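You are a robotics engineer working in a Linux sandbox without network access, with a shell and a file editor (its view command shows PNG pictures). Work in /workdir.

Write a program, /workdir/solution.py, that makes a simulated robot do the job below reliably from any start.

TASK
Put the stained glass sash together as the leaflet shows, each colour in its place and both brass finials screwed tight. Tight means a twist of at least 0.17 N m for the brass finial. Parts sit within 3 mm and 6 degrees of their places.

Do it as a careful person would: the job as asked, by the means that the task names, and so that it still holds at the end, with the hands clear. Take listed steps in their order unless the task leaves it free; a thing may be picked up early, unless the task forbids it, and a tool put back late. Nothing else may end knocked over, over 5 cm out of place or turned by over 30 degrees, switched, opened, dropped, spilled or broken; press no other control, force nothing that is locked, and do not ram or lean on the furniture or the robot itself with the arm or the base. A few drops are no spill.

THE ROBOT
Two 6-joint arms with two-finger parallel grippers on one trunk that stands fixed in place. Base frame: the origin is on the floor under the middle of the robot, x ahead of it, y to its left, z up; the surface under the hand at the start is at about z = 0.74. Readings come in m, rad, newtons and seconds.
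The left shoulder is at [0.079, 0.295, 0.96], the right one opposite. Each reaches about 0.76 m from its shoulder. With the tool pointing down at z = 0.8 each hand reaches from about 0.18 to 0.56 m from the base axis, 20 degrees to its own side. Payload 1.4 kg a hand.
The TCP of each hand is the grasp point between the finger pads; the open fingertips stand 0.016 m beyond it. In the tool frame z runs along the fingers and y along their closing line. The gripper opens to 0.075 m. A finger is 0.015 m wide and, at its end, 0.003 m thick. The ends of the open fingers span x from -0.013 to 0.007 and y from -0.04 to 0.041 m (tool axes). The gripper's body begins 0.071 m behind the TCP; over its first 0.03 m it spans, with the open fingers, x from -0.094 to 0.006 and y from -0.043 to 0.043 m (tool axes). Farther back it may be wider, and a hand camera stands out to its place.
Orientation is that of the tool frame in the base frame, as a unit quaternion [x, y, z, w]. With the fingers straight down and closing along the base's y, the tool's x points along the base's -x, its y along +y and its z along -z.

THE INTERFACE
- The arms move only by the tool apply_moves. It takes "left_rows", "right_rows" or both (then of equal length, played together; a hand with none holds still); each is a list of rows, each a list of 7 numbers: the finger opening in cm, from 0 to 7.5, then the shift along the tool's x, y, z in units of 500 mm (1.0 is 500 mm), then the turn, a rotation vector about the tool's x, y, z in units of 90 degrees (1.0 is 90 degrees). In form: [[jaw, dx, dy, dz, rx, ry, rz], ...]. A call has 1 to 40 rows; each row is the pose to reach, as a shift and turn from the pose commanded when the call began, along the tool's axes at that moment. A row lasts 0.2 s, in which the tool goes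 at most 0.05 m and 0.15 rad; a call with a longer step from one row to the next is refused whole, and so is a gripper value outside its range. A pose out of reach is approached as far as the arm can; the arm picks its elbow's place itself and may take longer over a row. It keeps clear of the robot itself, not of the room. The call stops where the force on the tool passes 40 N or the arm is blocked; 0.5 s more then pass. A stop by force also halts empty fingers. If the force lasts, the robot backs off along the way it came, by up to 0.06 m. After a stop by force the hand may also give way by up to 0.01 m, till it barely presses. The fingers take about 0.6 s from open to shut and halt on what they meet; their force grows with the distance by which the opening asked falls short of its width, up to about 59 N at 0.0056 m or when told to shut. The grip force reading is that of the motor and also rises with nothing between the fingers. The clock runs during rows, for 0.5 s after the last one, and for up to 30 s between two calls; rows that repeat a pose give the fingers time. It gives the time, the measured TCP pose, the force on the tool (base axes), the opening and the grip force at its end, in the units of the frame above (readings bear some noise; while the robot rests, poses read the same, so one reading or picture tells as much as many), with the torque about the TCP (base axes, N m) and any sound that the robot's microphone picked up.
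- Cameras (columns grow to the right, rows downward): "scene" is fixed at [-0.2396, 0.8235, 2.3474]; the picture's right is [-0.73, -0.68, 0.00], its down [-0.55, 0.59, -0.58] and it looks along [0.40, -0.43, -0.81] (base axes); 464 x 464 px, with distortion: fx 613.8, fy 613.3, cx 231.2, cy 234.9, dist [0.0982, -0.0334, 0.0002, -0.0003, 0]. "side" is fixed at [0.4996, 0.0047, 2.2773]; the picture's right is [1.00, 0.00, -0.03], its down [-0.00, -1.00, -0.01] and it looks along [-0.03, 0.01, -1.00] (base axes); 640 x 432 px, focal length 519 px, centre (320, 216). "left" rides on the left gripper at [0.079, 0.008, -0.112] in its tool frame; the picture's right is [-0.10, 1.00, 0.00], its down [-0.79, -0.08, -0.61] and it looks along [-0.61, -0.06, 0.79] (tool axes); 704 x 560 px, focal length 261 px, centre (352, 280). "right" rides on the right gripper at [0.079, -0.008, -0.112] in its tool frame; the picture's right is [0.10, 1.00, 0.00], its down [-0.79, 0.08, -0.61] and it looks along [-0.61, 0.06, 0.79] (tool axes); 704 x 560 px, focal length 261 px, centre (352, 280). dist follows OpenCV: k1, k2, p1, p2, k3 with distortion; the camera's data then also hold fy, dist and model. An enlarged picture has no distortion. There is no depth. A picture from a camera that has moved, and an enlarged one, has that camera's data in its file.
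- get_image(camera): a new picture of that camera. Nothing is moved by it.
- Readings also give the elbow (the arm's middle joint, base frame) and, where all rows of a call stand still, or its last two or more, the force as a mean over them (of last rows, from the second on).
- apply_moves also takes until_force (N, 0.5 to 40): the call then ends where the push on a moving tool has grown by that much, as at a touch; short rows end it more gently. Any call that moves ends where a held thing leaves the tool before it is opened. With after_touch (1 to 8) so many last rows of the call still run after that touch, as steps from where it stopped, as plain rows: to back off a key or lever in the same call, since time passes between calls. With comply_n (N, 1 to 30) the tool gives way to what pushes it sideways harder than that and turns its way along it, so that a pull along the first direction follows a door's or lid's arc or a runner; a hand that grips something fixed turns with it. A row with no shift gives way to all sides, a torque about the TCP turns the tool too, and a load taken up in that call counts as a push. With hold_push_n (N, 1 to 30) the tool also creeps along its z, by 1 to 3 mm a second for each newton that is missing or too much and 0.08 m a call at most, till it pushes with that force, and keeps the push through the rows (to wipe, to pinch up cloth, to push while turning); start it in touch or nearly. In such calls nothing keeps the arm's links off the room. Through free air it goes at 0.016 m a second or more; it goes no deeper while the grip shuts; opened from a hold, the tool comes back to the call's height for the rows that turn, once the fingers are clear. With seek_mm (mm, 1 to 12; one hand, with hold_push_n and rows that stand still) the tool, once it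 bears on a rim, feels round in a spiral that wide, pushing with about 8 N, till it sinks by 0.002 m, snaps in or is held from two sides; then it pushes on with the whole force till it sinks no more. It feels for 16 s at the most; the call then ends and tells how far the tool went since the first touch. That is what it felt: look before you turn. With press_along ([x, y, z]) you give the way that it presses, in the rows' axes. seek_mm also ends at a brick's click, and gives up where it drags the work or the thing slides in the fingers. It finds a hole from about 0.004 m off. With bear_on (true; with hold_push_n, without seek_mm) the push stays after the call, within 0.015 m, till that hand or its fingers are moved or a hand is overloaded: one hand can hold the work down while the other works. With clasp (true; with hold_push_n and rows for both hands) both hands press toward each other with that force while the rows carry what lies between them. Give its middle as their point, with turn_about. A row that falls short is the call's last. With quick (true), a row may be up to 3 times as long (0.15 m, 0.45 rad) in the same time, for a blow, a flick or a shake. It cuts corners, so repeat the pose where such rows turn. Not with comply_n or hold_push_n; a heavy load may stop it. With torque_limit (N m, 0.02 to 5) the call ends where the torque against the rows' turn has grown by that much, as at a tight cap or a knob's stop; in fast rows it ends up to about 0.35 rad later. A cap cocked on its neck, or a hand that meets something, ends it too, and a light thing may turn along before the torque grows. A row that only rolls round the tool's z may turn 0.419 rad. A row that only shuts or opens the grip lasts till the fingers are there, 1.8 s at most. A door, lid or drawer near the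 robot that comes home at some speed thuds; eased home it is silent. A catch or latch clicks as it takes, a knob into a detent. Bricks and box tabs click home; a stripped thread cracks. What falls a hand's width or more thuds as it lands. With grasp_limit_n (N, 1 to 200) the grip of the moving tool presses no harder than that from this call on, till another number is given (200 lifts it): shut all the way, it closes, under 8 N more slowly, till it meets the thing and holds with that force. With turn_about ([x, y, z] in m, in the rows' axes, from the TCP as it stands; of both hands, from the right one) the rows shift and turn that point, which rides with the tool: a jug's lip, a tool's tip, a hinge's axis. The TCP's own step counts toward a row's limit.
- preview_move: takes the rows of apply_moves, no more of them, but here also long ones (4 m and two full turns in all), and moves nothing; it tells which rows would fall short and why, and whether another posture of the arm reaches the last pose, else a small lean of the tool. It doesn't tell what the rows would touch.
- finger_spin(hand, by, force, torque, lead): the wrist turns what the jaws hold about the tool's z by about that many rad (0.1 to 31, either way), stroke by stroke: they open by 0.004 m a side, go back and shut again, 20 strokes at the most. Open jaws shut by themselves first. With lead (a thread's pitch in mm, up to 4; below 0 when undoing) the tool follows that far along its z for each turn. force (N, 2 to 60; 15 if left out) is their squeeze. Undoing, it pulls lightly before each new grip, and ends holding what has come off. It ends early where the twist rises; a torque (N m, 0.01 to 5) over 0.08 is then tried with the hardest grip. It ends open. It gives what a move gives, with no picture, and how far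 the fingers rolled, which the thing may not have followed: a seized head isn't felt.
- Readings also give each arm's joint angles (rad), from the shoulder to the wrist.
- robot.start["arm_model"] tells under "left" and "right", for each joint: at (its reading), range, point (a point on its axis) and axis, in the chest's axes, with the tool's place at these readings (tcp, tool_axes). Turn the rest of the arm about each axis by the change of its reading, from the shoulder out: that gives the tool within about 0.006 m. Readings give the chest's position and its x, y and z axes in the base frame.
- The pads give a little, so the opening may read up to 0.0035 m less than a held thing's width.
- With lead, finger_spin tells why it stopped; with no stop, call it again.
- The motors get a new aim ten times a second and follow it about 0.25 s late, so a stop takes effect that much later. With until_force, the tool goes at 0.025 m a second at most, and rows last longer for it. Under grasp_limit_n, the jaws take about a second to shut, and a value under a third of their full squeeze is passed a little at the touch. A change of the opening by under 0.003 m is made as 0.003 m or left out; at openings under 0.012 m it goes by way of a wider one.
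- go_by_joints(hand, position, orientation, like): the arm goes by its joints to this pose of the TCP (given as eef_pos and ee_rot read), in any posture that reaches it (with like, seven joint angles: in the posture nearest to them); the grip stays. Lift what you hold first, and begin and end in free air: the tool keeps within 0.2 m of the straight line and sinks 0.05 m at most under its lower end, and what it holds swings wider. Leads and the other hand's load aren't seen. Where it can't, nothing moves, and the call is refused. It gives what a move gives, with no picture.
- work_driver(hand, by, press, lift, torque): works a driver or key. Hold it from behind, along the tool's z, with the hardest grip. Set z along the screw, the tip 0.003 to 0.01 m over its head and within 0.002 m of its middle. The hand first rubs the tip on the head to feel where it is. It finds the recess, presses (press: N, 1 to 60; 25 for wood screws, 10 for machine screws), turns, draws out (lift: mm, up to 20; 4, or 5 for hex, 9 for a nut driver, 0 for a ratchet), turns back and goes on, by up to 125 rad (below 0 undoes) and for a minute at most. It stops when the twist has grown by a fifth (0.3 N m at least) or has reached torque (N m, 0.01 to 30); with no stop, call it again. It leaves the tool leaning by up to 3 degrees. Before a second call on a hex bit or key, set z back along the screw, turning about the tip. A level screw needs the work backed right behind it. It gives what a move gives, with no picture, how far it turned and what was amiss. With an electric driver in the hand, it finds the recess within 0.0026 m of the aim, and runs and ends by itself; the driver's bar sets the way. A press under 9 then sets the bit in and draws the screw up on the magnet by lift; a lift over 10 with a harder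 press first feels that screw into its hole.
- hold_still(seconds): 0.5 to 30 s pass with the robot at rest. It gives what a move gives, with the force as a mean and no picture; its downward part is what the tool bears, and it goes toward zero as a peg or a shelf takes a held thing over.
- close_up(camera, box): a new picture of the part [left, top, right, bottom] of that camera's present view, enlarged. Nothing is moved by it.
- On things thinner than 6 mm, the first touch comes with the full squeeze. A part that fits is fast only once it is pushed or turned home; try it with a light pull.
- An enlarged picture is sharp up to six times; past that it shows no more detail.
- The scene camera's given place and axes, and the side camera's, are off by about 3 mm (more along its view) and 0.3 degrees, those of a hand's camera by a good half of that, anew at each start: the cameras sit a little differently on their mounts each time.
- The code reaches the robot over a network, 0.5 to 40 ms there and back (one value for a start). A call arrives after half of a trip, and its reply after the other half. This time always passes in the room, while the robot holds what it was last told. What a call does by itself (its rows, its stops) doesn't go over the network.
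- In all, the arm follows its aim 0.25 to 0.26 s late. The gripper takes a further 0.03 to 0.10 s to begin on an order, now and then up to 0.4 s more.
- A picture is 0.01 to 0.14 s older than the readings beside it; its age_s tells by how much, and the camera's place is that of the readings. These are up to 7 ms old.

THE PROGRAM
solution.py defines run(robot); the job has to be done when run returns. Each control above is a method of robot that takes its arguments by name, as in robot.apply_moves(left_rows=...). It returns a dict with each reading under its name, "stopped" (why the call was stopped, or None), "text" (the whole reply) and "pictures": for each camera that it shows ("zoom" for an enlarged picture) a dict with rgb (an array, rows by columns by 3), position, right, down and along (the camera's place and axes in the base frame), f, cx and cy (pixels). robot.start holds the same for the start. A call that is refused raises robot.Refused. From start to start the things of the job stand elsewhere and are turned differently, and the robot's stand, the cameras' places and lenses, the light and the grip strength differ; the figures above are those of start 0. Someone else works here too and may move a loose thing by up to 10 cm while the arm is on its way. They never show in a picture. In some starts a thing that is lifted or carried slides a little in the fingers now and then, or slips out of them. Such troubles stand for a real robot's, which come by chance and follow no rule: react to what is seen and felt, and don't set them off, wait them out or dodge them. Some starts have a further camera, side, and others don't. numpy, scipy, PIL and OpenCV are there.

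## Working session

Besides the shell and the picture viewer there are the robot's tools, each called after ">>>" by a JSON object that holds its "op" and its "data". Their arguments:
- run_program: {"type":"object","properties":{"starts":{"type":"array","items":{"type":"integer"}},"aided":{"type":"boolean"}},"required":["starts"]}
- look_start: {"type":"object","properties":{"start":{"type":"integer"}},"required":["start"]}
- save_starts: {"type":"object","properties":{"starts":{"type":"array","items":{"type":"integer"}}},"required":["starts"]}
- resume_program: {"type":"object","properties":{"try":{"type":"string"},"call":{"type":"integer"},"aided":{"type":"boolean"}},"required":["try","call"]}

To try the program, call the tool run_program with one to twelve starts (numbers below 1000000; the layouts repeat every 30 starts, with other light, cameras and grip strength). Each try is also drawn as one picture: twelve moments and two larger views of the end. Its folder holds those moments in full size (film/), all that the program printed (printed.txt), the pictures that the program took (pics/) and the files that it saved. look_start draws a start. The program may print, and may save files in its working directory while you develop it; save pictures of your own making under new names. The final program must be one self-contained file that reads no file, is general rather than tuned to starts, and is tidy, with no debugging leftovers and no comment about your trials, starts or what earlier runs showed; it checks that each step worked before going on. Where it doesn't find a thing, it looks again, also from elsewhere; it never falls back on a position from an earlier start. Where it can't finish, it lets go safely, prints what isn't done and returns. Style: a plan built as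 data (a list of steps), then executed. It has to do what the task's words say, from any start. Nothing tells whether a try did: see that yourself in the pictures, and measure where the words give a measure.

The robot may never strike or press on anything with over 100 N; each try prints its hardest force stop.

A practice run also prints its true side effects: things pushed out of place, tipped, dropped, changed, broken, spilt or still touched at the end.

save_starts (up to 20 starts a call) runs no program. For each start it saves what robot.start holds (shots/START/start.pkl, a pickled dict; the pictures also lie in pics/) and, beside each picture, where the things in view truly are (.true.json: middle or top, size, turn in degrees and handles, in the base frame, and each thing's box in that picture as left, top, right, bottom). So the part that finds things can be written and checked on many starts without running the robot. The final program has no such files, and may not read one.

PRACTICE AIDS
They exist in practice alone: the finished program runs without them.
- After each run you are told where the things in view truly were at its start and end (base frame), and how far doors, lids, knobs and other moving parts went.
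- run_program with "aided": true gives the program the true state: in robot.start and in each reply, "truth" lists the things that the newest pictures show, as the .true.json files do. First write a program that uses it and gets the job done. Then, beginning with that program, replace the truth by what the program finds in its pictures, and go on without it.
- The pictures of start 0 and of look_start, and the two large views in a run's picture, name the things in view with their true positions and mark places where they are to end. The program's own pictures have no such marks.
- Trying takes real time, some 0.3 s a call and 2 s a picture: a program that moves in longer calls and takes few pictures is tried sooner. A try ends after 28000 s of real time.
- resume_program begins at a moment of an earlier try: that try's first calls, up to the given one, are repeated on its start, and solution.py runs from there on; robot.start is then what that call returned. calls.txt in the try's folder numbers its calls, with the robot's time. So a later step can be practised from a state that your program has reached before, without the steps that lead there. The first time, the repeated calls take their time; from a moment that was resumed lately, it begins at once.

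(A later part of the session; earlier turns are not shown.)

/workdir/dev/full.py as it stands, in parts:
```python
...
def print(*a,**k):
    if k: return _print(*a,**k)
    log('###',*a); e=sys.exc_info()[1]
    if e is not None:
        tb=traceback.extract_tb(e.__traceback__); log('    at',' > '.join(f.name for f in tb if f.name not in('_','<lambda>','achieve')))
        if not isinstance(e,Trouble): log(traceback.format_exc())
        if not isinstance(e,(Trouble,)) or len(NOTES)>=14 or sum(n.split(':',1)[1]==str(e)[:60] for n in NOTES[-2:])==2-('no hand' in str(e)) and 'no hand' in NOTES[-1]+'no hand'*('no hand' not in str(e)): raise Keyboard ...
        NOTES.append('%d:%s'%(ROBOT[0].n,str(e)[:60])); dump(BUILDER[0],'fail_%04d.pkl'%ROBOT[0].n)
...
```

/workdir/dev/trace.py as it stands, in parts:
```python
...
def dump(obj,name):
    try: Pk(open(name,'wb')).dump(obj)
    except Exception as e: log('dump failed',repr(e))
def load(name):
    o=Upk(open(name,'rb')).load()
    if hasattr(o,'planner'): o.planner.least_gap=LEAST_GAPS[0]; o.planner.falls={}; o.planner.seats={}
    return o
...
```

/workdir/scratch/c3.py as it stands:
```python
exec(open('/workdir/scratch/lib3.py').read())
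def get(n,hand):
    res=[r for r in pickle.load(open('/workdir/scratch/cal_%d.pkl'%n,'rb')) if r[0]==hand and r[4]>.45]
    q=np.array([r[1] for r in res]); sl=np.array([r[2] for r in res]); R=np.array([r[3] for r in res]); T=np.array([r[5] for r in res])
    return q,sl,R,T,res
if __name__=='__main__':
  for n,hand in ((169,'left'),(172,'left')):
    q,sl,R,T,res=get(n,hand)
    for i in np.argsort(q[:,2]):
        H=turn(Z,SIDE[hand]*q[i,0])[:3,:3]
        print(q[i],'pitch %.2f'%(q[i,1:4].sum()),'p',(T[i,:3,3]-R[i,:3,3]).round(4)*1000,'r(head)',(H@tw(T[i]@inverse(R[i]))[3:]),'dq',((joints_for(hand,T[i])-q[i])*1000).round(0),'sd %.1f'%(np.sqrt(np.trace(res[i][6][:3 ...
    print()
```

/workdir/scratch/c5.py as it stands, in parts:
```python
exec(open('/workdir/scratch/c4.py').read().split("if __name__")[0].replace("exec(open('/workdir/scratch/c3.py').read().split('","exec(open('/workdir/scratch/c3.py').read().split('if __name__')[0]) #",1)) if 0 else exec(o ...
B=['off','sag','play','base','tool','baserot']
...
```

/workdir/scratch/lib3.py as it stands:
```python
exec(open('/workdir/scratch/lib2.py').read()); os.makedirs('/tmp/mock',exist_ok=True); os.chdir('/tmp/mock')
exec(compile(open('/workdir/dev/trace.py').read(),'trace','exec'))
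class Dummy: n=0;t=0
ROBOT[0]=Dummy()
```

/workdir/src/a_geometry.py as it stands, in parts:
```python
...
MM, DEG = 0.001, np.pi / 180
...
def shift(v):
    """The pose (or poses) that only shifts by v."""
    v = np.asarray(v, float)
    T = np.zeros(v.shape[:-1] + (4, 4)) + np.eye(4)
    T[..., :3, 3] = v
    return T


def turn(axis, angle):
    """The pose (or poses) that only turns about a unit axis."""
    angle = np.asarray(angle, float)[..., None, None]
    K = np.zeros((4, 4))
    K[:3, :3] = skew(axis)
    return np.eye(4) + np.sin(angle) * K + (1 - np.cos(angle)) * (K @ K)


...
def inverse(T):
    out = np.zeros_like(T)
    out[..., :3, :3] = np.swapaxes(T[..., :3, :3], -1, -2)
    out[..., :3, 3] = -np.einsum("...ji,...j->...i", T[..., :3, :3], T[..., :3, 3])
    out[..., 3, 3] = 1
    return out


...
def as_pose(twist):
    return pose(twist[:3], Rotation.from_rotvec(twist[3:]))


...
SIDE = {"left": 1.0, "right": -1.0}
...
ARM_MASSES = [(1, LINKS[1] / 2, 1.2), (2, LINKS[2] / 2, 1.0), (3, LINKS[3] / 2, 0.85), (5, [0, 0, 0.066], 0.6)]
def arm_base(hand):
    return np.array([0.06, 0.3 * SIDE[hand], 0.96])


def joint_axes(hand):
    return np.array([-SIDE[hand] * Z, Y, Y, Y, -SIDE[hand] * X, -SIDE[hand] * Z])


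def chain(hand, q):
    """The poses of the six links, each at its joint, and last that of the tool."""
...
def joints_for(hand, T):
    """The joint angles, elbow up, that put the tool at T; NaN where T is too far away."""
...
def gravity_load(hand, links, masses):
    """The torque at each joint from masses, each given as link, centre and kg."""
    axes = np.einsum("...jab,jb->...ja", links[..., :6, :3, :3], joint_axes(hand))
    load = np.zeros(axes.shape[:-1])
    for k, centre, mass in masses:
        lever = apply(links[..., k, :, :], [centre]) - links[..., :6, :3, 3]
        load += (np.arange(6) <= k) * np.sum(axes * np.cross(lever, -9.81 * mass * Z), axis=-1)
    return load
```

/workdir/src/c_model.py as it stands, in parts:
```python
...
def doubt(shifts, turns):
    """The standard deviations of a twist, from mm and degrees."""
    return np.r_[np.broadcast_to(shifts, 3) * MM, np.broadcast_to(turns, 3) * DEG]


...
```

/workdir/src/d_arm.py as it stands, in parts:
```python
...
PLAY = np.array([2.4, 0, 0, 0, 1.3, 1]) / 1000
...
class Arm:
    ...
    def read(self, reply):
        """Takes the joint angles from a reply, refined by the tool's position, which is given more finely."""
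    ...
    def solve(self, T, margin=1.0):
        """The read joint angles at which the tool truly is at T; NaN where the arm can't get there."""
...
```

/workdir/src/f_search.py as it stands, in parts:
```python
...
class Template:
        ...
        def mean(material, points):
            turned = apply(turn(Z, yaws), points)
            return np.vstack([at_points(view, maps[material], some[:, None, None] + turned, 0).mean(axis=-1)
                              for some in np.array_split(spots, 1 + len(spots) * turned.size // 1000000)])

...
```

```bash
cd /workdir && cat > scratch/c6.py <<'E'
exec(open('/workdir/scratch/c3.py').read().split('if __name__')[0])
from scipy.optimize import least_squares
def twists(hand,L):
    ax=np.einsum("...jab,jb->...ja",L[...,:6,:3,:3],joint_axes(hand)); return np.swapaxes(np.concatenate([np.cross(L[...,:6,:3,3]-L[...,6:,:3,3],ax),ax],-1),-1,-2)
def deltas(hand,q,sl,x,lam,toolin=True):
    off,sag,play,base,tool,_=np.split(x,[6,12,18,24,30]); L=chain(hand,q); J=twists(hand,L); R=L[:,6,:3,:3]; p=L[:,6,:3,3]
    d0=off+sag*gravity_load(hand,L,ARM_MASSES)-play*sl
    e=np.c_[base[:3]+np.cross(base[3:],p-arm_base(hand)),0*p+base[3:]]+toolin*np.c_[R@tool[:3],R@tool[3:]]
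    return d0+(np.swapaxes(J,1,2)@np.linalg.solve(J@np.swapaxes(J,1,2)+lam**2*np.eye(6),e[...,None]))[...,0]
def model(hand,q,sl,x,lam,toolin):
    if lam is None:
        off,sag,play,base,tool,_=np.split(x,[6,12,18,24,30]); B=shift(arm_base(hand))@as_pose(base)@shift(-arm_base(hand))
        return B@chain(hand,q+off+sag*gravity_load(hand,chain(hand,q),ARM_MASSES)-play*sl)[:,6]@as_pose(tool)
    T=chain(hand,q+deltas(hand,q,sl,x,lam,toolin))[:,6]
    return T@as_pose(x[30:36]) if toolin else T@as_pose(x[24:30])
M0=np.r_[np.zeros(6),[0,.0007,.0013,.01,.02,.01],PLAY,0,0,0,0,-.016,0,np.zeros(12)]
SD=np.r_[[.05]*6,[1e-6,.0005,.001,.003,.006,.005],PLAY*.5+1e-6,[.015]*3,.003,.008,.002,doubt(4,.3),doubt(1.3,.2)]
def resid(T,M): return np.c_[T[:,:3,3]-M[:,:3,3],Rotation.from_matrix(T[:,:3,:3]@np.swapaxes(M[:,:3,:3],1,2)).as_rotvec()]
Wt=np.repeat([1/.0005,1/(.08*DEG)],3); KEYS=[(n,h) for n in (169,172,152,155,164,166) for h in SIDE]; D={k:get(*k) for k in KEYS}
def fitall(lam,toolin,show=False):
    out={};E=[];Q=[]
    for k,(q,sl,R,T,res) in D.items():
        r=least_squares(lambda u:np.r_[(resid(T,model(k[1],q,sl,M0+u*SD,lam,toolin))*Wt).ravel(),u],np.zeros(len(SD)),loss='soft_l1',f_scale=2); x=M0+r.x*SD; out[k]=x
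        E.append(resid(T,model(k[1],q,sl,x,lam,toolin))); Q.append(q[:,2])
        if show: print(k,' | '.join(' '.join('%.1f'%v for v in p*1000) for p in np.split(x,[6,12,18,24,30])))
    E=np.vstack(E);Q=np.concatenate(Q); f=lambda m:'%.2f mm %.3f deg'%(np.sqrt((E[m,:3]**2).sum(1).mean())*1000,np.sqrt((E[m,3:]**2).sum(1).mean())/DEG)
    print(lam,toolin,'bent',f(Q>1),'stretched',f(Q<.8),(Q<.8).sum()); return out
if __name__=='__main__':
    for lam,ti in ((None,0),(0,1),(0,0),(.005,1),(.01,1),(.02,1)): fitall(lam,ti)
    X_=fitall(0,1,True); pickle.dump(X_,open('/workdir/scratch/calx.pkl','wb'))
    for k,(q,sl,R,T,res) in D.items():
        print(k,' '.join('%.1f(%.1f)'%(np.linalg.norm((inverse(r[5])@r[7][2])[:3,3]-(inverse(r[3])@chain(k[1],r[7][0])[6])[:3,3])*1000,r[1][2]) for r in res if r[7] and r[7][1]>.45))
E
OMP_NUM_THREADS=1 python scratch/c6.py
```

```text
None 0 bent 0.66 mm 0.126 deg stretched 1.08 mm 0.122 deg 44
0 1 bent 0.63 mm 0.123 deg stretched 0.62 mm 0.116 deg 44
0 0 bent 0.63 mm 0.123 deg stretched 0.66 mm 0.114 deg 44
0.005 1 bent 0.63 mm 0.123 deg stretched 0.62 mm 0.116 deg 44
0.01 1 bent 0.63 mm 0.123 deg stretched 0.61 mm 0.115 deg 44
0.02 1 bent 0.64 mm 0.123 deg stretched 0.69 mm 0.113 deg 44
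(169, 'left') 5.2 8.6 -4.2 80.5 6.4 37.4 | -0.0 0.7 1.1 10.0 17.9 10.0 | 3.2 -0.0 -0.0 -0.0 1.2 0.9 | 18.6 1.9 -3.9 -0.9 -19.2 -0.0 | -1.0 0.7 3.9 0.7 -2.0 -0.4 | -3.3 -1.1 2.0 -3.9 2.9 0.2
(169, 'right') -4.2 3.2 -5.9 30.5 -12.7 41.4 | 0.0 0.5 0.8 9.6 20.1 10.0 | 3.0 0.0 -0.0 0.0 1.2 0.9 | 6.4 -2.0 -2.6 -0.4 -10.8 -0.0 | 0.1 0.1 0.4 -0.2 2.1 0.4 | -0.4 -0.6 0.1 -1.0 0.9 0.4
(172, 'left') -8.8 8.0 1.3 60.2 -7.9 -80.2 | -0.0 0.5 0.4 11.4 26.0 10.0 | 2.6 -0.0 -0.0 0.0 0.7 0.4 | 15.4 -4.2 -2.2 -0.8 -15.7 0.0 | -0.5 -0.2 0.4 1.4 -2.3 0.7 | -0.8 0.4 -0.4 -0.1 -1.0 0.2
(172, 'right') -9.3 3.5 -11.8 -12.5 -33.1 5.6 | -0.0 0.6 1.4 9.6 20.4 10.0 | 2.8 0.0 -0.0 -0.0 0.9 0.8 | -4.3 -2.2 -1.1 -1.1 -11.6 -0.0 | -0.2 -0.8 1.2 0.6 -1.5 0.1 | 1.1 -0.3 -0.2 0.0 -2.6 0.1
(152, 'left') 6.5 5.5 4.4 8.8 20.2 5.0 | -0.0 0.5 0.5 10.3 24.0 10.0 | 2.8 -0.0 -0.0 0.0 0.8 0.8 | 3.9 -0.6 -0.3 -0.8 -15.3 -0.0 | 1.4 -0.7 -1.1 -3.1 -0.3 -0.0 | -0.1 0.3 -0.2 -0.3 -0.4 -0.1
(152, 'right') -8.5 8.1 0.4 44.2 -20.1 -33.5 | -0.0 0.5 1.4 9.7 22.4 10.0 | 3.1 0.0 -0.0 -0.0 1.1 0.7 | 11.8 1.2 -1.0 -1.5 -16.2 -0.0 | -1.6 -0.4 -0.2 -1.0 -0.2 -0.3 | -1.0 -0.7 -0.4 -1.1 2.5 0.1
(155, 'left') 3.5 5.7 -0.6 -24.7 12.4 6.8 | 0.0 0.6 0.7 9.9 24.6 10.0 | 2.9 0.0 0.0 0.0 1.0 0.8 | -5.0 -0.6 0.8 0.5 -14.3 -0.0 | 1.8 -0.1 1.0 -1.9 4.2 -0.1 | 1.6 -0.2 0.5 -0.3 0.2 0.0
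(155, 'right') 7.5 17.8 -0.3 4.7 30.7 -30.2 | -0.0 0.6 0.9 8.6 24.8 10.0 | 2.9 0.0 0.0 -0.0 0.7 0.9 | 1.8 3.2 -0.3 2.5 -26.5 0.0 | -1.1 0.0 -0.0 -0.4 -1.1 -0.3 | -0.4 -0.1 0.6 -0.4 -0.5 -0.1
(164, 'left') 0.9 12.7 11.0 -7.7 3.8 -9.4 | 0.0 0.7 0.4 9.8 17.6 10.0 | 2.5 0.0 -0.0 -0.0 1.5 0.9 | 1.1 -0.7 -0.3 -1.6 -28.1 -0.0 | -1.5 -0.5 -0.0 -0.6 -0.0 0.1 | 0.3 -0.3 0.1 -0.4 -1.7 0.1
(164, 'right') -1.8 6.3 6.0 -15.0 -12.7 -22.3 | -0.0 0.6 1.3 8.4 21.9 10.0 | 2.7 0.0 -0.0 0.0 0.5 0.9 | -0.6 -0.6 1.6 -1.6 -17.2 -0.0 | -1.0 -1.4 3.5 -1.2 -1.2 -0.1 | -0.2 0.1 0.1 0.2 -0.5 -0.1
(166, 'left') 3.4 11.5 -0.1 -33.6 9.1 4.9 | 0.0 0.7 0.9 9.8 22.8 10.0 | 3.0 0.0 -0.0 0.0 0.9 0.6 | -7.1 -0.2 0.3 -0.1 -23.3 -0.0 | 0.3 -0.2 -0.6 -0.4 -1.1 -0.0 | 0.0 -0.1 -0.2 1.5 -0.3 -0.0
(166, 'right') 6.9 3.5 -4.4 -22.4 28.6 -20.0 | 0.0 0.8 0.9 11.0 23.0 10.0 | 2.8 0.0 0.0 -0.0 0.8 0.6 | -5.3 2.8 0.2 0.2 -13.0 0.0 | -0.1 0.2 -2.8 -1.7 0.1 -0.2 | 0.4 0.2 -0.3 -0.8 -1.7 -0.2
0 1 bent 0.63 mm 0.123 deg stretched 0.62 mm 0.116 deg 44
(169, 'left') 0.0(1.3) 0.1(1.8) 0.1(1.4) 0.2(0.7) 0.2(2.2) 0.1(2.3) 0.2(2.0) 0.1(1.4) 0.3(1.4) 0.3(0.7) 0.2(2.3) 6.6(0.6)
(169, 'right') 0.2(1.0) 0.2(1.5) 0.7(1.4) 0.3(0.8) 0.1(1.7) 0.1(2.3) 0.1(1.7) 0.0(2.2) 0.2(1.7) 0.2(1.3) 0.2(0.8) 0.4(2.1)
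(172, 'left') 0.1(1.9) 0.2(1.3) 0.5(0.9) 0.1(1.5) 0.3(1.9) 1.0(0.6) 0.1(2.1) 0.1(2.2) 0.3(1.3) 0.2(2.1) 0.2(0.7) 0.2(0.8)
(172, 'right') 0.3(1.5) 0.1(2.1) 0.1(2.2) 0.2(1.1) 0.1(1.2) 0.1(1.7) 0.1(1.7) 0.1(1.9) 0.0(2.3) 0.2(0.9) 0.1(0.9) 0.0(2.2)
(152, 'left') 0.0(1.6) 0.1(2.1) 0.2(2.3) 0.1(1.8) 0.3(2.2) 0.1(2.1) 0.1(2.0) 0.4(1.6) 0.1(2.4) 0.1(1.4) 0.6(0.6) 0.7(1.0)
(152, 'right') 0.2(1.6) 0.3(1.2) 0.1(1.7) 0.1(1.9) 0.1(1.4) 0.1(0.8) 0.2(2.1) 0.2(2.2) 0.1(1.8) 0.2(1.9) 0.2(0.7) 0.3(1.4)
(155, 'left') 0.2(1.7) 0.1(2.4) 0.3(2.2) 0.2(1.8) 0.2(1.3) 0.2(1.4) 0.1(1.7) 0.3(0.9) 0.1(1.7) 0.1(2.2) 0.1(1.8) 0.0(0.7)
(155, 'right') 0.5(1.5) 0.3(1.3) 0.2(1.7) 0.1(2.2) 0.9(1.0) 0.3(1.1) 0.4(2.0) 0.1(2.4) 0.1(1.9) 0.2(1.9) 0.2(1.7) 0.2(0.6)
(164, 'left') 0.7(1.9) 0.3(2.1) 0.1(1.4) 0.2(1.3) 0.2(2.3) 0.1(1.9) 0.2(1.7) 0.2(1.3) 0.5(0.7) 0.3(1.4) 0.0(2.2) 0.4(0.7)
(164, 'right') 0.2(1.5) 0.1(2.2) 0.2(1.7) 0.1(1.3) 0.4(1.3) 0.1(1.3) 0.1(2.1) 0.1(1.8) 0.2(2.0) 0.4(0.8) 0.1(1.8) 0.4(2.2)
(166, 'left') 0.6(1.9) 0.3(1.3) 0.1(1.7) 0.2(1.7) 0.1(1.2) 1.0(0.6) 0.3(1.3) 0.4(2.3) 0.1(1.6) 0.3(2.4) 0.4(0.7) 0.5(2.3)
(166, 'right') 0.4(1.9) 0.2(1.8) 0.4(1.7) 0.4(2.4) 0.5(1.1) 0.4(0.9) 0.2(1.3) 0.2(1.9) 0.2(2.0) 0.2(1.7) 0.2(1.5) 0.1(1.8)
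```

```bash
cd /workdir && cat > scratch/c7.py <<'E'
exec(open('/workdir/scratch/c6.py').read().rsplit("if __name__",1)[0])
X_=pickle.load(open('/workdir/scratch/calx.pkl','rb'))
DOWN=turn(Y,np.pi); rows=[]
for x in (.25,.3,.35,.4,.45,.5):
  for y in (0,.1,.2,.3):
    for z in (.76,.82,.9,.98):
     for tilt in (0,15):
      E=[]
      for (n,h),p in X_.items():
        R=shift([x,y*SIDE[h],z])@turn(Y,np.pi-tilt*DEG); q=joints_for(h,R)[None]
        if np.isnan(q).any() or q[0,2]<.8: break
        p=p.copy(); p[24:]=0
        E.append((model(h,q,0*q,p,0,1)[0,:3,3]-R[:3,3])*[1,SIDE[h],1]*1000)
      else: E=np.array(E); rows.append([x,y,z,tilt,*E.mean(0),*E.std(0),np.sqrt((E**2).sum(1).mean())])
rows=np.array(rows); print(rows[np.argsort(rows[:,-1])[:12]]); print(rows[np.argsort(np.linalg.norm(rows[:,7:10],axis=1))[:8]])
P=np.array(list(X_.values()))*1000; print(P.mean(0).round(1)); print(P.std(0).round(1))
E
OMP_NUM_THREADS=1 python scratch/c7.py; cat dev/mock.py
```

```text
[[ 0.45  0.3   0.9   0.   -0.13  0.06  0.68  0.47  0.49  0.29  1.02]
 [ 0.4   0.3   0.98  0.   -0.19  0.08  0.77  0.42  0.46  0.29  1.05]
 [ 0.4   0.3   0.9   0.   -0.08  0.07  0.83  0.41  0.41  0.32  1.07]
 [ 0.45  0.3   0.98  0.   -0.24  0.07  0.57  0.74  0.49  0.19  1.11]
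 [ 0.35  0.3   0.98  0.   -0.22  0.09  0.79  0.35  0.61  0.35  1.14]
 [ 0.45  0.3   0.82  0.    0.01  0.05  0.81  0.5   0.5   0.36  1.14]
 [ 0.35  0.3   0.9   0.   -0.02  0.08  0.86  0.42  0.54  0.35  1.16]
 [ 0.5   0.3   0.82  0.   -0.23  0.05  0.53  0.72  0.74  0.34  1.23]
 [ 0.3   0.3   0.98  0.   -0.24  0.09  0.71  0.34  0.85  0.41  1.26]
 [ 0.4   0.3   0.82  0.    0.17  0.06  0.98  0.54  0.39  0.37  1.26]
 [ 0.3   0.3   0.9   0.    0.04  0.08  0.79  0.45  0.78  0.38  1.26]
 [ 0.5   0.3   0.76  0.   -0.13  0.04  0.65  0.69  0.77  0.43  1.3 ]]
[[ 0.4   0.3   0.9   0.   -0.08  0.07  0.83  0.41  0.41  0.32  1.07]
 [ 0.4   0.3   0.98  0.   -0.19  0.08  0.77  0.42  0.46  0.29  1.05]
 [ 0.45  0.3   0.9   0.   -0.13  0.06  0.68  0.47  0.49  0.29  1.02]
 [ 0.4   0.3   0.82  0.    0.17  0.06  0.98  0.54  0.39  0.37  1.26]
 [ 0.35  0.3   0.9   0.   -0.02  0.08  0.86  0.42  0.54  0.35  1.16]
 [ 0.35  0.3   0.98  0.   -0.22  0.09  0.79  0.35  0.61  0.35  1.14]
 [ 0.45  0.3   0.82  0.    0.01  0.05  0.81  0.5   0.5   0.36  1.14]
 [ 0.35  0.3   0.82  0.    0.33  0.06  1.05  0.61  0.49  0.38  1.4 ]]
[  0.1   7.9  -0.4   9.4   2.   -7.9  -0.    0.6   0.9   9.8  22.1  10.    2.9   0.   -0.   -0.    0.9   0.8   3.1  -0.2  -0.7  -0.5 -17.6  -0.   -0.3  -0.3   0.5  -0.6  -0.3  -0.   -0.2  -0.2   0.1
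  -0.6  -0.2   0. ]
[ 6.2  4.2  5.7 35.  18.9 31.5  0.   0.1  0.4  0.8  2.6  0.   0.2  0.   0.   0.   0.3  0.2  8.1  2.1  1.5  1.1  5.4  0.   1.   0.5  1.7  1.2  1.7  0.3  1.2  0.4  0.6  1.2  1.6  0.2]
class Mock:
    class Refused(Exception): pass
    def __init__(s,n):
        s.start=pickle.load(open(f'/workdir/shots/{n}/start.pkl','rb')); s.start['truth']=things(n)
        s.q={h:np.delete(s.start[h+'_joint angles'],2) for h in SIDE}; s.w={h:.075 for h in SIDE}; s.calls=0; s.rows=0; s.pics=0; s.width_of=lambda h:0.02
    def reply(s,**k):
        s.calls+=1; r=dict(stopped=None,text='',t=0,**k)
        for h in SIDE:
            r[h+'_joint angles']=np.insert(s.q[h],2,0).tolist(); r[h+'_eef_pos']=chain(h,s.q[h])[6,:3,3].tolist(); r[h+'_grip_width']=s.w[h]
            r[h+'_gripper_force']=0; r[h+'_mean force']=r[h+'_wrist_force']=r[h+'_wrist_torque']=[0,0,0]
        return r
    def apply_moves(s,left_rows=None,right_rows=None,**k):
        for h,rows in (('left',left_rows),('right',right_rows)):
            if rows is None: continue
            assert 1<=len(rows)<=40; T0=chain(h,s.q[h])[6]; P=T0; s.rows+=len(rows)
            for r in rows:
                assert 0<=r[0]<=7.5
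                T=T0@as_pose(np.array(r[1:])*np.repeat([.5,np.pi/2],3)); d=as_twist(inverse(P)@T); P=T
                d=d/(3 if k.get("quick") else 1); assert np.linalg.norm(d[:3])<=.05 and (np.linalg.norm(d[3:])<=.15 or np.linalg.norm(d[3:5])<1e-3 and abs(d[5])<.419),d
            s.q[h]=joints_for(h,T); assert not np.isnan(s.q[h]).any(); s.w[h]=r[0]/100 if r[0]>0 else s.width_of(h)
        return s.reply()
    def go_by_joints(s,hand,position,orientation,like): s.q[hand]=joints_for(hand,pose(position,Rotation.from_quat(orientation))); return s.reply()
    def hold_still(s,seconds): return s.reply()
    def finger_spin(s,**k): r=s.reply(); r['stopped']='tight'; return r
    def get_image(s,camera): s.pics+=1; return s.reply(pictures={camera:s.start['pictures'][camera]})
    def close_up(s,camera,box): s.pics+=1; return s.reply(pictures={'zoom':s.start['pictures'][camera]})
def fit(scene,views,bodies,**k): return {b:.6 for b in bodies}
def overlay(*a,**k): pass
FRICTION*=1e-3
```

```bash
cd /workdir; wc -l src/*.py; ls runs | tail -5
```

```text
   156 src/a_geometry.py
   172 src/b_shapes.py
   243 src/c_model.py
   193 src/d_arm.py
   189 src/e_scene.py
   162 src/f_search.py
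    77 src/g_grasps.py
   132 src/h_hands.py
   451 src/i_plan.py
   118 src/j_survey.py
   266 src/k_work.py
   185 src/l_main.py
  2344 total
029_start155
029_start164
029_start166
029_start169
029_start172
```

```bash
cd /workdir; cat src/a_geometry.py src/b_shapes.py
```

```text
"""Assembles the stained glass sash.

The program keeps a model of the table top, with the pose of every part, of both hands and of the cameras in one
Kalman filter. Pictures correct the model by fitting the parts' edges; all moves are planned in the model.
"""
import contextlib
import itertools
from collections import namedtuple

import cv2
import numpy as np
from scipy.linalg import block_diag
from scipy.spatial import ConvexHull
from scipy.spatial.distance import cdist
from scipy.spatial.transform import Rotation

# ---------------------------------------------------------------------------------------------------------------------
# Geometry. Lengths are in metres, angles in radians; a pose is a 4 x 4 matrix, a twist a shift and a rotation vector.

MM, DEG = 0.001, np.pi / 180
X, Y, Z = np.eye(3)
TABLE_Z = 0.74


class Trouble(Exception):
    """A step did not work out."""


def unit(v):
    return v / np.maximum(np.linalg.norm(v, axis=-1, keepdims=True), 1e-12)


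def skew(v):
    return np.array([[0, -v[2], v[1]], [v[2], 0, -v[0]], [-v[1], v[0], 0]])


def shift(v):
    """The pose (or poses) that only shifts by v."""
    v = np.asarray(v, float)
    T = np.zeros(v.shape[:-1] + (4, 4)) + np.eye(4)
    T[..., :3, 3] = v
    return T


def turn(axis, angle):
    """The pose (or poses) that only turns about a unit axis."""
    angle = np.asarray(angle, float)[..., None, None]
    K = np.zeros((4, 4))
    K[:3, :3] = skew(axis)
    return np.eye(4) + np.sin(angle) * K + (1 - np.cos(angle)) * (K @ K)


def pose(position, rotation):
    T = shift(position)
    T[:3, :3] = rotation.as_matrix()
    return T


def inverse(T):
    out = np.zeros_like(T)
    out[..., :3, :3] = np.swapaxes(T[..., :3, :3], -1, -2)
    out[..., :3, 3] = -np.einsum("...ji,...j->...i", T[..., :3, :3], T[..., :3, 3])
    out[..., 3, 3] = 1
    return out


def apply(T, points):
    """Points (n x 3) carried by a pose, or by each of many poses."""
    return np.asarray(points, float) @ np.swapaxes(T[..., :3, :3], -1, -2) + T[..., None, :3, 3]


def as_pose(twist):
    return pose(twist[:3], Rotation.from_rotvec(twist[3:]))


def as_twist(T):
    return np.r_[T[:3, 3], Rotation.from_matrix(T[:3, :3]).as_rotvec()]


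def adjoint(T):
    """Carries a twist from the axes of T to the outer axes."""
    R = T[:3, :3]
    return np.block([[R, skew(T[:3, 3]) @ R], [np.zeros((3, 3)), R]])


def between(A, B, count):
    """Poses on the straight way from A (left out) to B."""
    step = as_twist(inverse(A) @ B)
    return np.array([A @ as_pose(step * (k + 1) / count) for k in range(count)])


def grid(*axes):
    return np.array(list(itertools.product(*axes)), float)


# ---------------------------------------------------------------------------------------------------------------------
# Kinematics of the arms, for one set of joint angles or for many at once.

SIDE = {"left": 1.0, "right": -1.0}
JOINT_LOW = np.array([-2.583, -1.536, 0.035, -1.536, 0.035, -2.059])
JOINT_HIGH = np.array([3.019, 2.059, 3.054, 1.536, 3.107, 2.059])
JOINT_ZERO = np.array([0, 0, 0, 0, np.pi / 2, 0])
LINKS = np.array([[0.02, 0, 0], [0, 0, 0.264], [-0.06, 0, 0.245], [0, 0, 0.074], [0, 0, 0], [0.044, 0, 0.1663]])
ARM_MASSES = [(1, LINKS[1] / 2, 1.2), (2, LINKS[2] / 2, 1.0), (3, LINKS[3] / 2, 0.85), (5, [0, 0, 0.066], 0.6)]


def arm_base(hand):
    return np.array([0.06, 0.3 * SIDE[hand], 0.96])


def joint_axes(hand):
    return np.array([-SIDE[hand] * Z, Y, Y, Y, -SIDE[hand] * X, -SIDE[hand] * Z])


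def chain(hand, q):
    """The poses of the six links, each at its joint, and last that of the tool."""
    T, poses = shift(arm_base(hand)), []
    for j, axis in enumerate(joint_axes(hand)):
        poses.append(T @ turn(axis, q[..., j] - JOINT_ZERO[j]))
        T = poses[-1] @ shift(LINKS[j])
    return np.stack(poses + [T], axis=-3)


def joint_twists(hand, links):
    """The twist that a turn of each joint gives the tool (6 x 6, in base axes about the base's origin)."""
    axes = np.einsum("jab,jb->ja", links[:6, :3, :3], joint_axes(hand))
    return np.vstack([np.cross(links[:6, :3, 3], axes).T, axes.T])


def joints_for(hand, T):
    """The joint angles, elbow up, that put the tool at T; NaN where T is too far away."""
    side, R = SIDE[hand], T[..., :3, :3]
    wrist = T[..., :3, 3] - R @ LINKS[5] - arm_base(hand)
    heading = np.arctan2(wrist[..., 1], wrist[..., 0])
    R = turn(Z, -heading)[..., :3, :3] @ R
    pitch = np.arctan2(R[..., 0, 2], R[..., 2, 2]) % (2 * np.pi)
    lean = np.arcsin(np.clip(R[..., 1, 2], -1, 1))
    roll = np.arctan2(R[..., 1, 0], R[..., 1, 1])
    out = np.hypot(wrist[..., 0], wrist[..., 1]) - LINKS[0, 0] - LINKS[3, 2] * np.sin(pitch)
    up = wrist[..., 2] - LINKS[3, 2] * np.cos(pitch)
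    upper, fore = np.linalg.norm(LINKS[1:3], axis=1)
    cos = (out ** 2 + up ** 2 - upper ** 2 - fore ** 2) / (2 * upper * fore)
    bend = np.arccos(np.where(np.abs(cos) <= 1, cos, np.nan))
    shoulder = np.arctan2(out, up) - np.arctan2(fore * np.sin(bend), upper + fore * cos)
    elbow = bend + np.arctan2(-LINKS[2, 0], LINKS[2, 2])
    return np.stack([-side * heading, shoulder, elbow, pitch - shoulder - elbow, np.pi / 2 + side * lean, -side * roll], -1)


def gravity_load(hand, links, masses):
    """The torque at each joint from masses, each given as link, centre and kg."""
    axes = np.einsum("...jab,jb->...ja", links[..., :6, :3, :3], joint_axes(hand))
    load = np.zeros(axes.shape[:-1])
    for k, centre, mass in masses:
        lever = apply(links[..., k, :, :], [centre]) - links[..., :6, :3, 3]
        load += (np.arange(6) <= k) * np.sum(axes * np.cross(lever, -9.81 * mass * Z), axis=-1)
    return load


# ---------------------------------------------------------------------------------------------------------------------
# The shapes of the parts. Their sizes are given in mm; each stands on its own origin, with its length along x.

TABLE, WOOD, BRASS, RED, GREEN, BLUE, YELLOW, PAPER, STEEL, HOLE, UNKNOWN = range(11)
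COLOURS = np.array([[85, 115, 138], [155, 100, 58], [170, 130, 40], [170, 30, 30], [20, 125, 60], [30, 60, 160],
                    [205, 145, 15], [205, 195, 182], [140, 140, 140], [35, 22, 12], [0, 0, 0]], float)
GLASS = {"red": RED, "green": GREEN, "blue": BLUE, "yellow": YELLOW}
RAIL_TOP, STILE_TOP, STUD_TOP, STUD_X, MORTISE_X, BAY_X, RACK_PITCH = 26, 163, 195, 136, 43.7, 87.4, 60


class Solids:
    """A union of convex solids, each given by its corners."""

    def __init__(self, clouds):
        self.hulls = [ConvexHull(cloud) for cloud in clouds]
        planes = [np.unique(np.round(hull.equations, 7) + 0.0, axis=0) for hull in self.hulls]
        self.planes, self.firsts = np.vstack(planes), np.cumsum([0] + [len(p) for p in planes[:-1]])

    def distance(self, points):
        """How far each point lies outside, at least; below zero it lies inside."""
        heights = points @ self.planes[:, :3].T + self.planes[:, 3]
        return np.maximum.reduceat(heights, self.firsts, axis=1).min(axis=1)

    def hits(self, origin, rays):
        """Where each ray first enters, as a multiple of the ray; infinite where it misses."""
        slope = rays @ self.planes[:, :3].T
        t = -(self.planes[:, :3] @ origin + self.planes[:, 3]) / np.where(np.abs(slope) < 1e-12, 1e-12, slope)
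        enter = np.maximum.reduceat(np.where(slope <= -1e-12, t, -np.inf), self.firsts, axis=1)
        leave = np.minimum.reduceat(np.where(slope > -1e-12, t, np.inf), self.firsts, axis=1)
        return np.where((enter < leave) & (leave > 0), enter, np.inf).min(axis=1)

    def edges(self):
        """Each edge as its two ends, the normals of its two faces and the number of its solid."""
        for k, hull in enumerate(self.hulls):
            for face, (corners, beside) in enumerate(zip(hull.simplices, hull.neighbors)):
                for opposite, other in enumerate(beside):
                    n1, n2 = hull.equations[[face, other], :3]
                    if other > face and n1 @ n2 < 0.99999:
                        yield (*hull.points[np.delete(corners, opposite)], n1, n2, k)


def along(a, b, spacing):
    count = max(1, int(np.linalg.norm(b - a) / spacing))
    return a + (np.arange(count)[:, None] + 0.5) / count * (b - a)


class Shape(Solids):
    """A part: its solids, a rough hull to keep clear of, and points along the edges that can show in a picture."""

    def __init__(self, material, solids, steel=(), holes=(), doubt=0.08, spacing=1.5):
        clouds = [np.asarray(cloud) * MM for cloud in (*solids, *steel)]
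        super().__init__(clouds)
        self.material, self.doubt, self.spacing = material, doubt * MM, spacing * MM
        self.rough = Solids([cloud if len(cloud) <= 8 else bounding_box(cloud) for cloud in clouds])
        self.box = bounding_box(np.vstack(clouds))
        self.centre, self.radius = self.box.mean(axis=0), np.linalg.norm(np.ptp(self.box, axis=0)) / 2
        inner = np.random.default_rng(0).uniform(self.box[0], self.box[-1], (4000, 3))
        self.inner = inner[self.distance(inner) < 0][:int(30 + 400 * self.radius)]
        self.skin = np.vstack([[a, *along(a, b, 8 * MM), b] for a, b, *_ in self.rough.edges()])
        self.skin = self.skin[np.unique(np.round(self.skin / (3 * MM)), axis=0, return_index=True)[1]]
        edges = [(a, b, n1, n2, material if k < len(solids) else STEEL) for a, b, n1, n2, k in self.edges()]
        for rim in holes:
            edges += [(a, b, Z, np.cross(Z, unit(b - a)), HOLE) for a, b in zip(rim * MM, np.roll(rim, -1, axis=0) * MM)]
        rows = np.array([[*point, *unit(b - a), *n1, *n2, kind, number] for number, (a, b, n1, n2, kind) in enumerate(edges)
                         for point in along(a, b, self.spacing)])
        rows = rows[(rows[:, 12] == HOLE) | self.is_crease(rows[:, :3], rows[:, 3:6], rows[:, 6:9])]
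        self.points, self.tangents, self.normals1, self.normals2 = (rows[:, i:i + 3] for i in (0, 3, 6, 9))
        self.materials, self.edge_numbers = rows[:, 12:].astype(int).T
        self.rounded = np.sum(self.normals1 * self.normals2, axis=1) > 0.85

    def is_crease(self, points, tangents, normals):
        """Tells the true edges from those that lie inside the part, or flat in one of its faces."""
        across = np.cross(tangents, normals)
        inside = sum(self.distance(points + 0.2 * MM * (np.cos(a) * normals + np.sin(a) * across)) < 0
                     for a in (np.arange(32) + 0.5) * np.pi / 16)
        return (inside != 16) & (inside < 29)


def bounding_box(points):
    return grid(*zip(points.min(axis=0), points.max(axis=0)))


def span(width, middle=0.0):
    return middle - width / 2, middle + width / 2


def lathe(profile, x=0.0, sides=16):
    return np.array([[x + r * np.cos(a), r * np.sin(a), z] for r, z in profile for a in np.arange(sides) * 2 * np.pi / sides])


def prism(xs, section):
    return np.array([[x, y, z] for x in xs for y, z in section])


def slab(length, width, height, radius):
    """A board with rounded edges."""
    ball = lathe([(radius * np.cos(a), radius * np.sin(a)) for a in np.arange(-90, 91, 30) * DEG], sides=8)
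    return np.vstack([ball + c for c in grid(span(length - 2 * radius), span(width - 2 * radius), (radius, height - radius))])


def cheeks(xs, foot, top):
    """The two walls of a groove for the glass, with its wider mouth at the top."""
    return [prism(xs, [(s * 2.5, foot), (s * 12, foot), (s * 12, top), (s * 4.5, top), (s * 2.5, top - 3.3)]) for s in (-1, 1)]


def make_shapes():
    frame = [slab(326, 70, 8, 3.5), grid(span(306), span(40), (8, RAIL_TOP))]
    upright = [grid(span(10), span(16), (0, 17)), grid(span(10), span(24), (17, 154)),
               lathe([(4.3, 154), (4.3, 159), (1.6, 164)])]
    cross_bar = [grid(span(65.7), span(6.7), (3.3, 10.7)), grid(span(76), span(4), span(7.2, 7))]
    rack = [slab(90, 170, 6, 2.9)]
    for s in (-1, 1):
        frame += [grid((s * 126.1, s * 148), span(24), (RAIL_TOP, STILE_TOP)), *cheeks((s * 121.1, s * 126.1), RAIL_TOP, STILE_TOP)]
        upright += cheeks((s * 5, s * 10), 17, 154)
        cross_bar.append(prism(span(65.7), [(s * y, z) for y, z in ((10, 0), (10, 14), (4.7, 14), (3.35, 10.7), (3.35, 3.3), (4.7, 0))]))
        rack += [grid(span(89.6), span(7.1, k * RACK_PITCH + s * 6.35), (6, 19.5)) for k in (-1, 0, 1)]
    studs = [lathe([(3, STILE_TOP), (3, STUD_TOP - 1), (2, STUD_TOP)], s * STUD_X, 12) for s in (-1, 1)]
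    mortises = [grid(span(10.4, s * MORTISE_X), span(16.5), [RAIL_TOP])[[0, 2, 3, 1]] for s in (-1, 1)]
    sockets = [grid(span(11), span(17, s * 35), [22.7])[[0, 2, 3, 1]] for s in (-1, 1)]
    bores = [lathe([(r, 20)], s * x) for s in (-1, 1) for r, x in ((3.5, STUD_X), (4.5, MORTISE_X))]
    finial = [lathe([(12.5, 0), (12.5, 14.4)], sides=24), lathe([(12.4, 14.4), (9.7, 20.8), (3.75, 25.6)], sides=24),
              lathe([(3.75, 25.6), (1, 32)], sides=12)]
    leaflet = [prism(span(420), [(0, 0), (3, 0), (148, 274), (151, 274)]), grid(span(420), (0, 200), (0, 2))]
    return {"frame": Shape(WOOD, frame, studs, mortises), "upright": Shape(WOOD, upright), "cross bar": Shape(WOOD, cross_bar),
            "head rail": Shape(WOOD, [grid(span(306), span(30), (0, 20))], holes=bores),
            "finial": Shape(BRASS, finial, doubt=0.2), "rack": Shape(WOOD, rack, spacing=3),
            "block": Shape(WOOD, [slab(60, 130, 6, 2.9), grid(span(60), span(130), (6, 22.7))], holes=sockets, doubt=0.2, spacing=3),
            "leaflet": Shape(PAPER, leaflet, spacing=20),
            **{name + " pane": Shape(glass, [grid(span(76), span(4), (0, 64))]) for name, glass in GLASS.items()}}


SHAPES = make_shapes()

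# The robot as balls (x, y, z, radius). A finger is a wedge: straight on the camera's side, slanted on the other.
FINGER_Z = [-58, -51, -46, -37, -21, 0, 16]
FINGER_BACK, FINGER_THICKNESS, FINGER_FRONT = [-97, -97, -80, -60, -40, -19, -5], [38, 36, 32, 26, 18, 10, 3], 8


def finger_balls():
    balls = []
    for z in (14.5, 11, 7, 2, -4, -12, -21, -31, -42):
        radius, back = np.interp(z, FINGER_Z, FINGER_THICKNESS) / 2, np.interp(z, FINGER_Z, FINGER_BACK)
        xs = np.linspace(back + 1.3 * radius, FINGER_FRONT - radius, int((FINGER_FRONT - back) / radius / 1.3))
        balls += [[x, radius, z, radius] for x in xs]
    for z in np.arange(10, -52, -5):
        balls += [[np.interp(z, FINGER_Z, FINGER_BACK) + 2, 1.5, z, 1.5], [FINGER_FRONT - 1.5, 1.5, z, 1.5]]
    return np.array(balls + [[x, y, -58, 9] for x in np.linspace(-92, 0, 7) for y in (9, 29)]) * MM


FINGER_BALLS = finger_balls()
HAND_BALLS = np.vstack([grid(np.linspace(-88, -3, 5), (-31, -10, 10, 31), [-75], [16]), grid([-44], [0], (-110, -140), [36]),
                        [[-80, 0, -100, 20]]]) * MM
CAMERA_BALLS = np.vstack([grid(np.arange(-5, 70, 14), [0], [-122], [9]), [[88, 0, -122, 23]]]) * MM
ARM_BALLS = {1: grid([0], [0], np.linspace(53, 264, 5), [50]) * MM,
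             2: np.vstack([[-30, 0, 0, 45], grid([-60], [0], np.linspace(30, 245, 7), [38])]) * MM,
             3: np.array([[0, 0, 37, 40], [0, 0, 74, 40], [-45, 0, 40, 30], [-70, 0, 72, 45], [-76, 0, 98, 27]]) * MM}
SHUT_HAND = np.vstack([FINGER_BALLS, FINGER_BALLS * [1, -1, 1, 1], HAND_BALLS, CAMERA_BALLS])
SPREAD = np.outer(np.sign(SHUT_HAND[:, 1]) * (np.arange(len(SHUT_HAND)) < 2 * len(FINGER_BALLS)), [0, 0.5, 0, 0])
COARSE = np.flatnonzero((SHUT_HAND[:, 3] > 8 * MM) | (SHUT_HAND[:, 2] > 0.012))


def hand_balls(opening):
    """The balls of a hand in the tool's axes, for one opening or for many."""
    return SHUT_HAND + np.multiply.outer(opening, SPREAD)


def arm_balls(links):
    """The centres and radii of the balls that make up an arm without its hand."""
    centres = [apply(links[..., k, :, :], balls[:, :3]) for k, balls in ARM_BALLS.items()]
    return np.concatenate(centres, axis=-2), np.concatenate([balls[:, 3] for balls in ARM_BALLS.values()])
```

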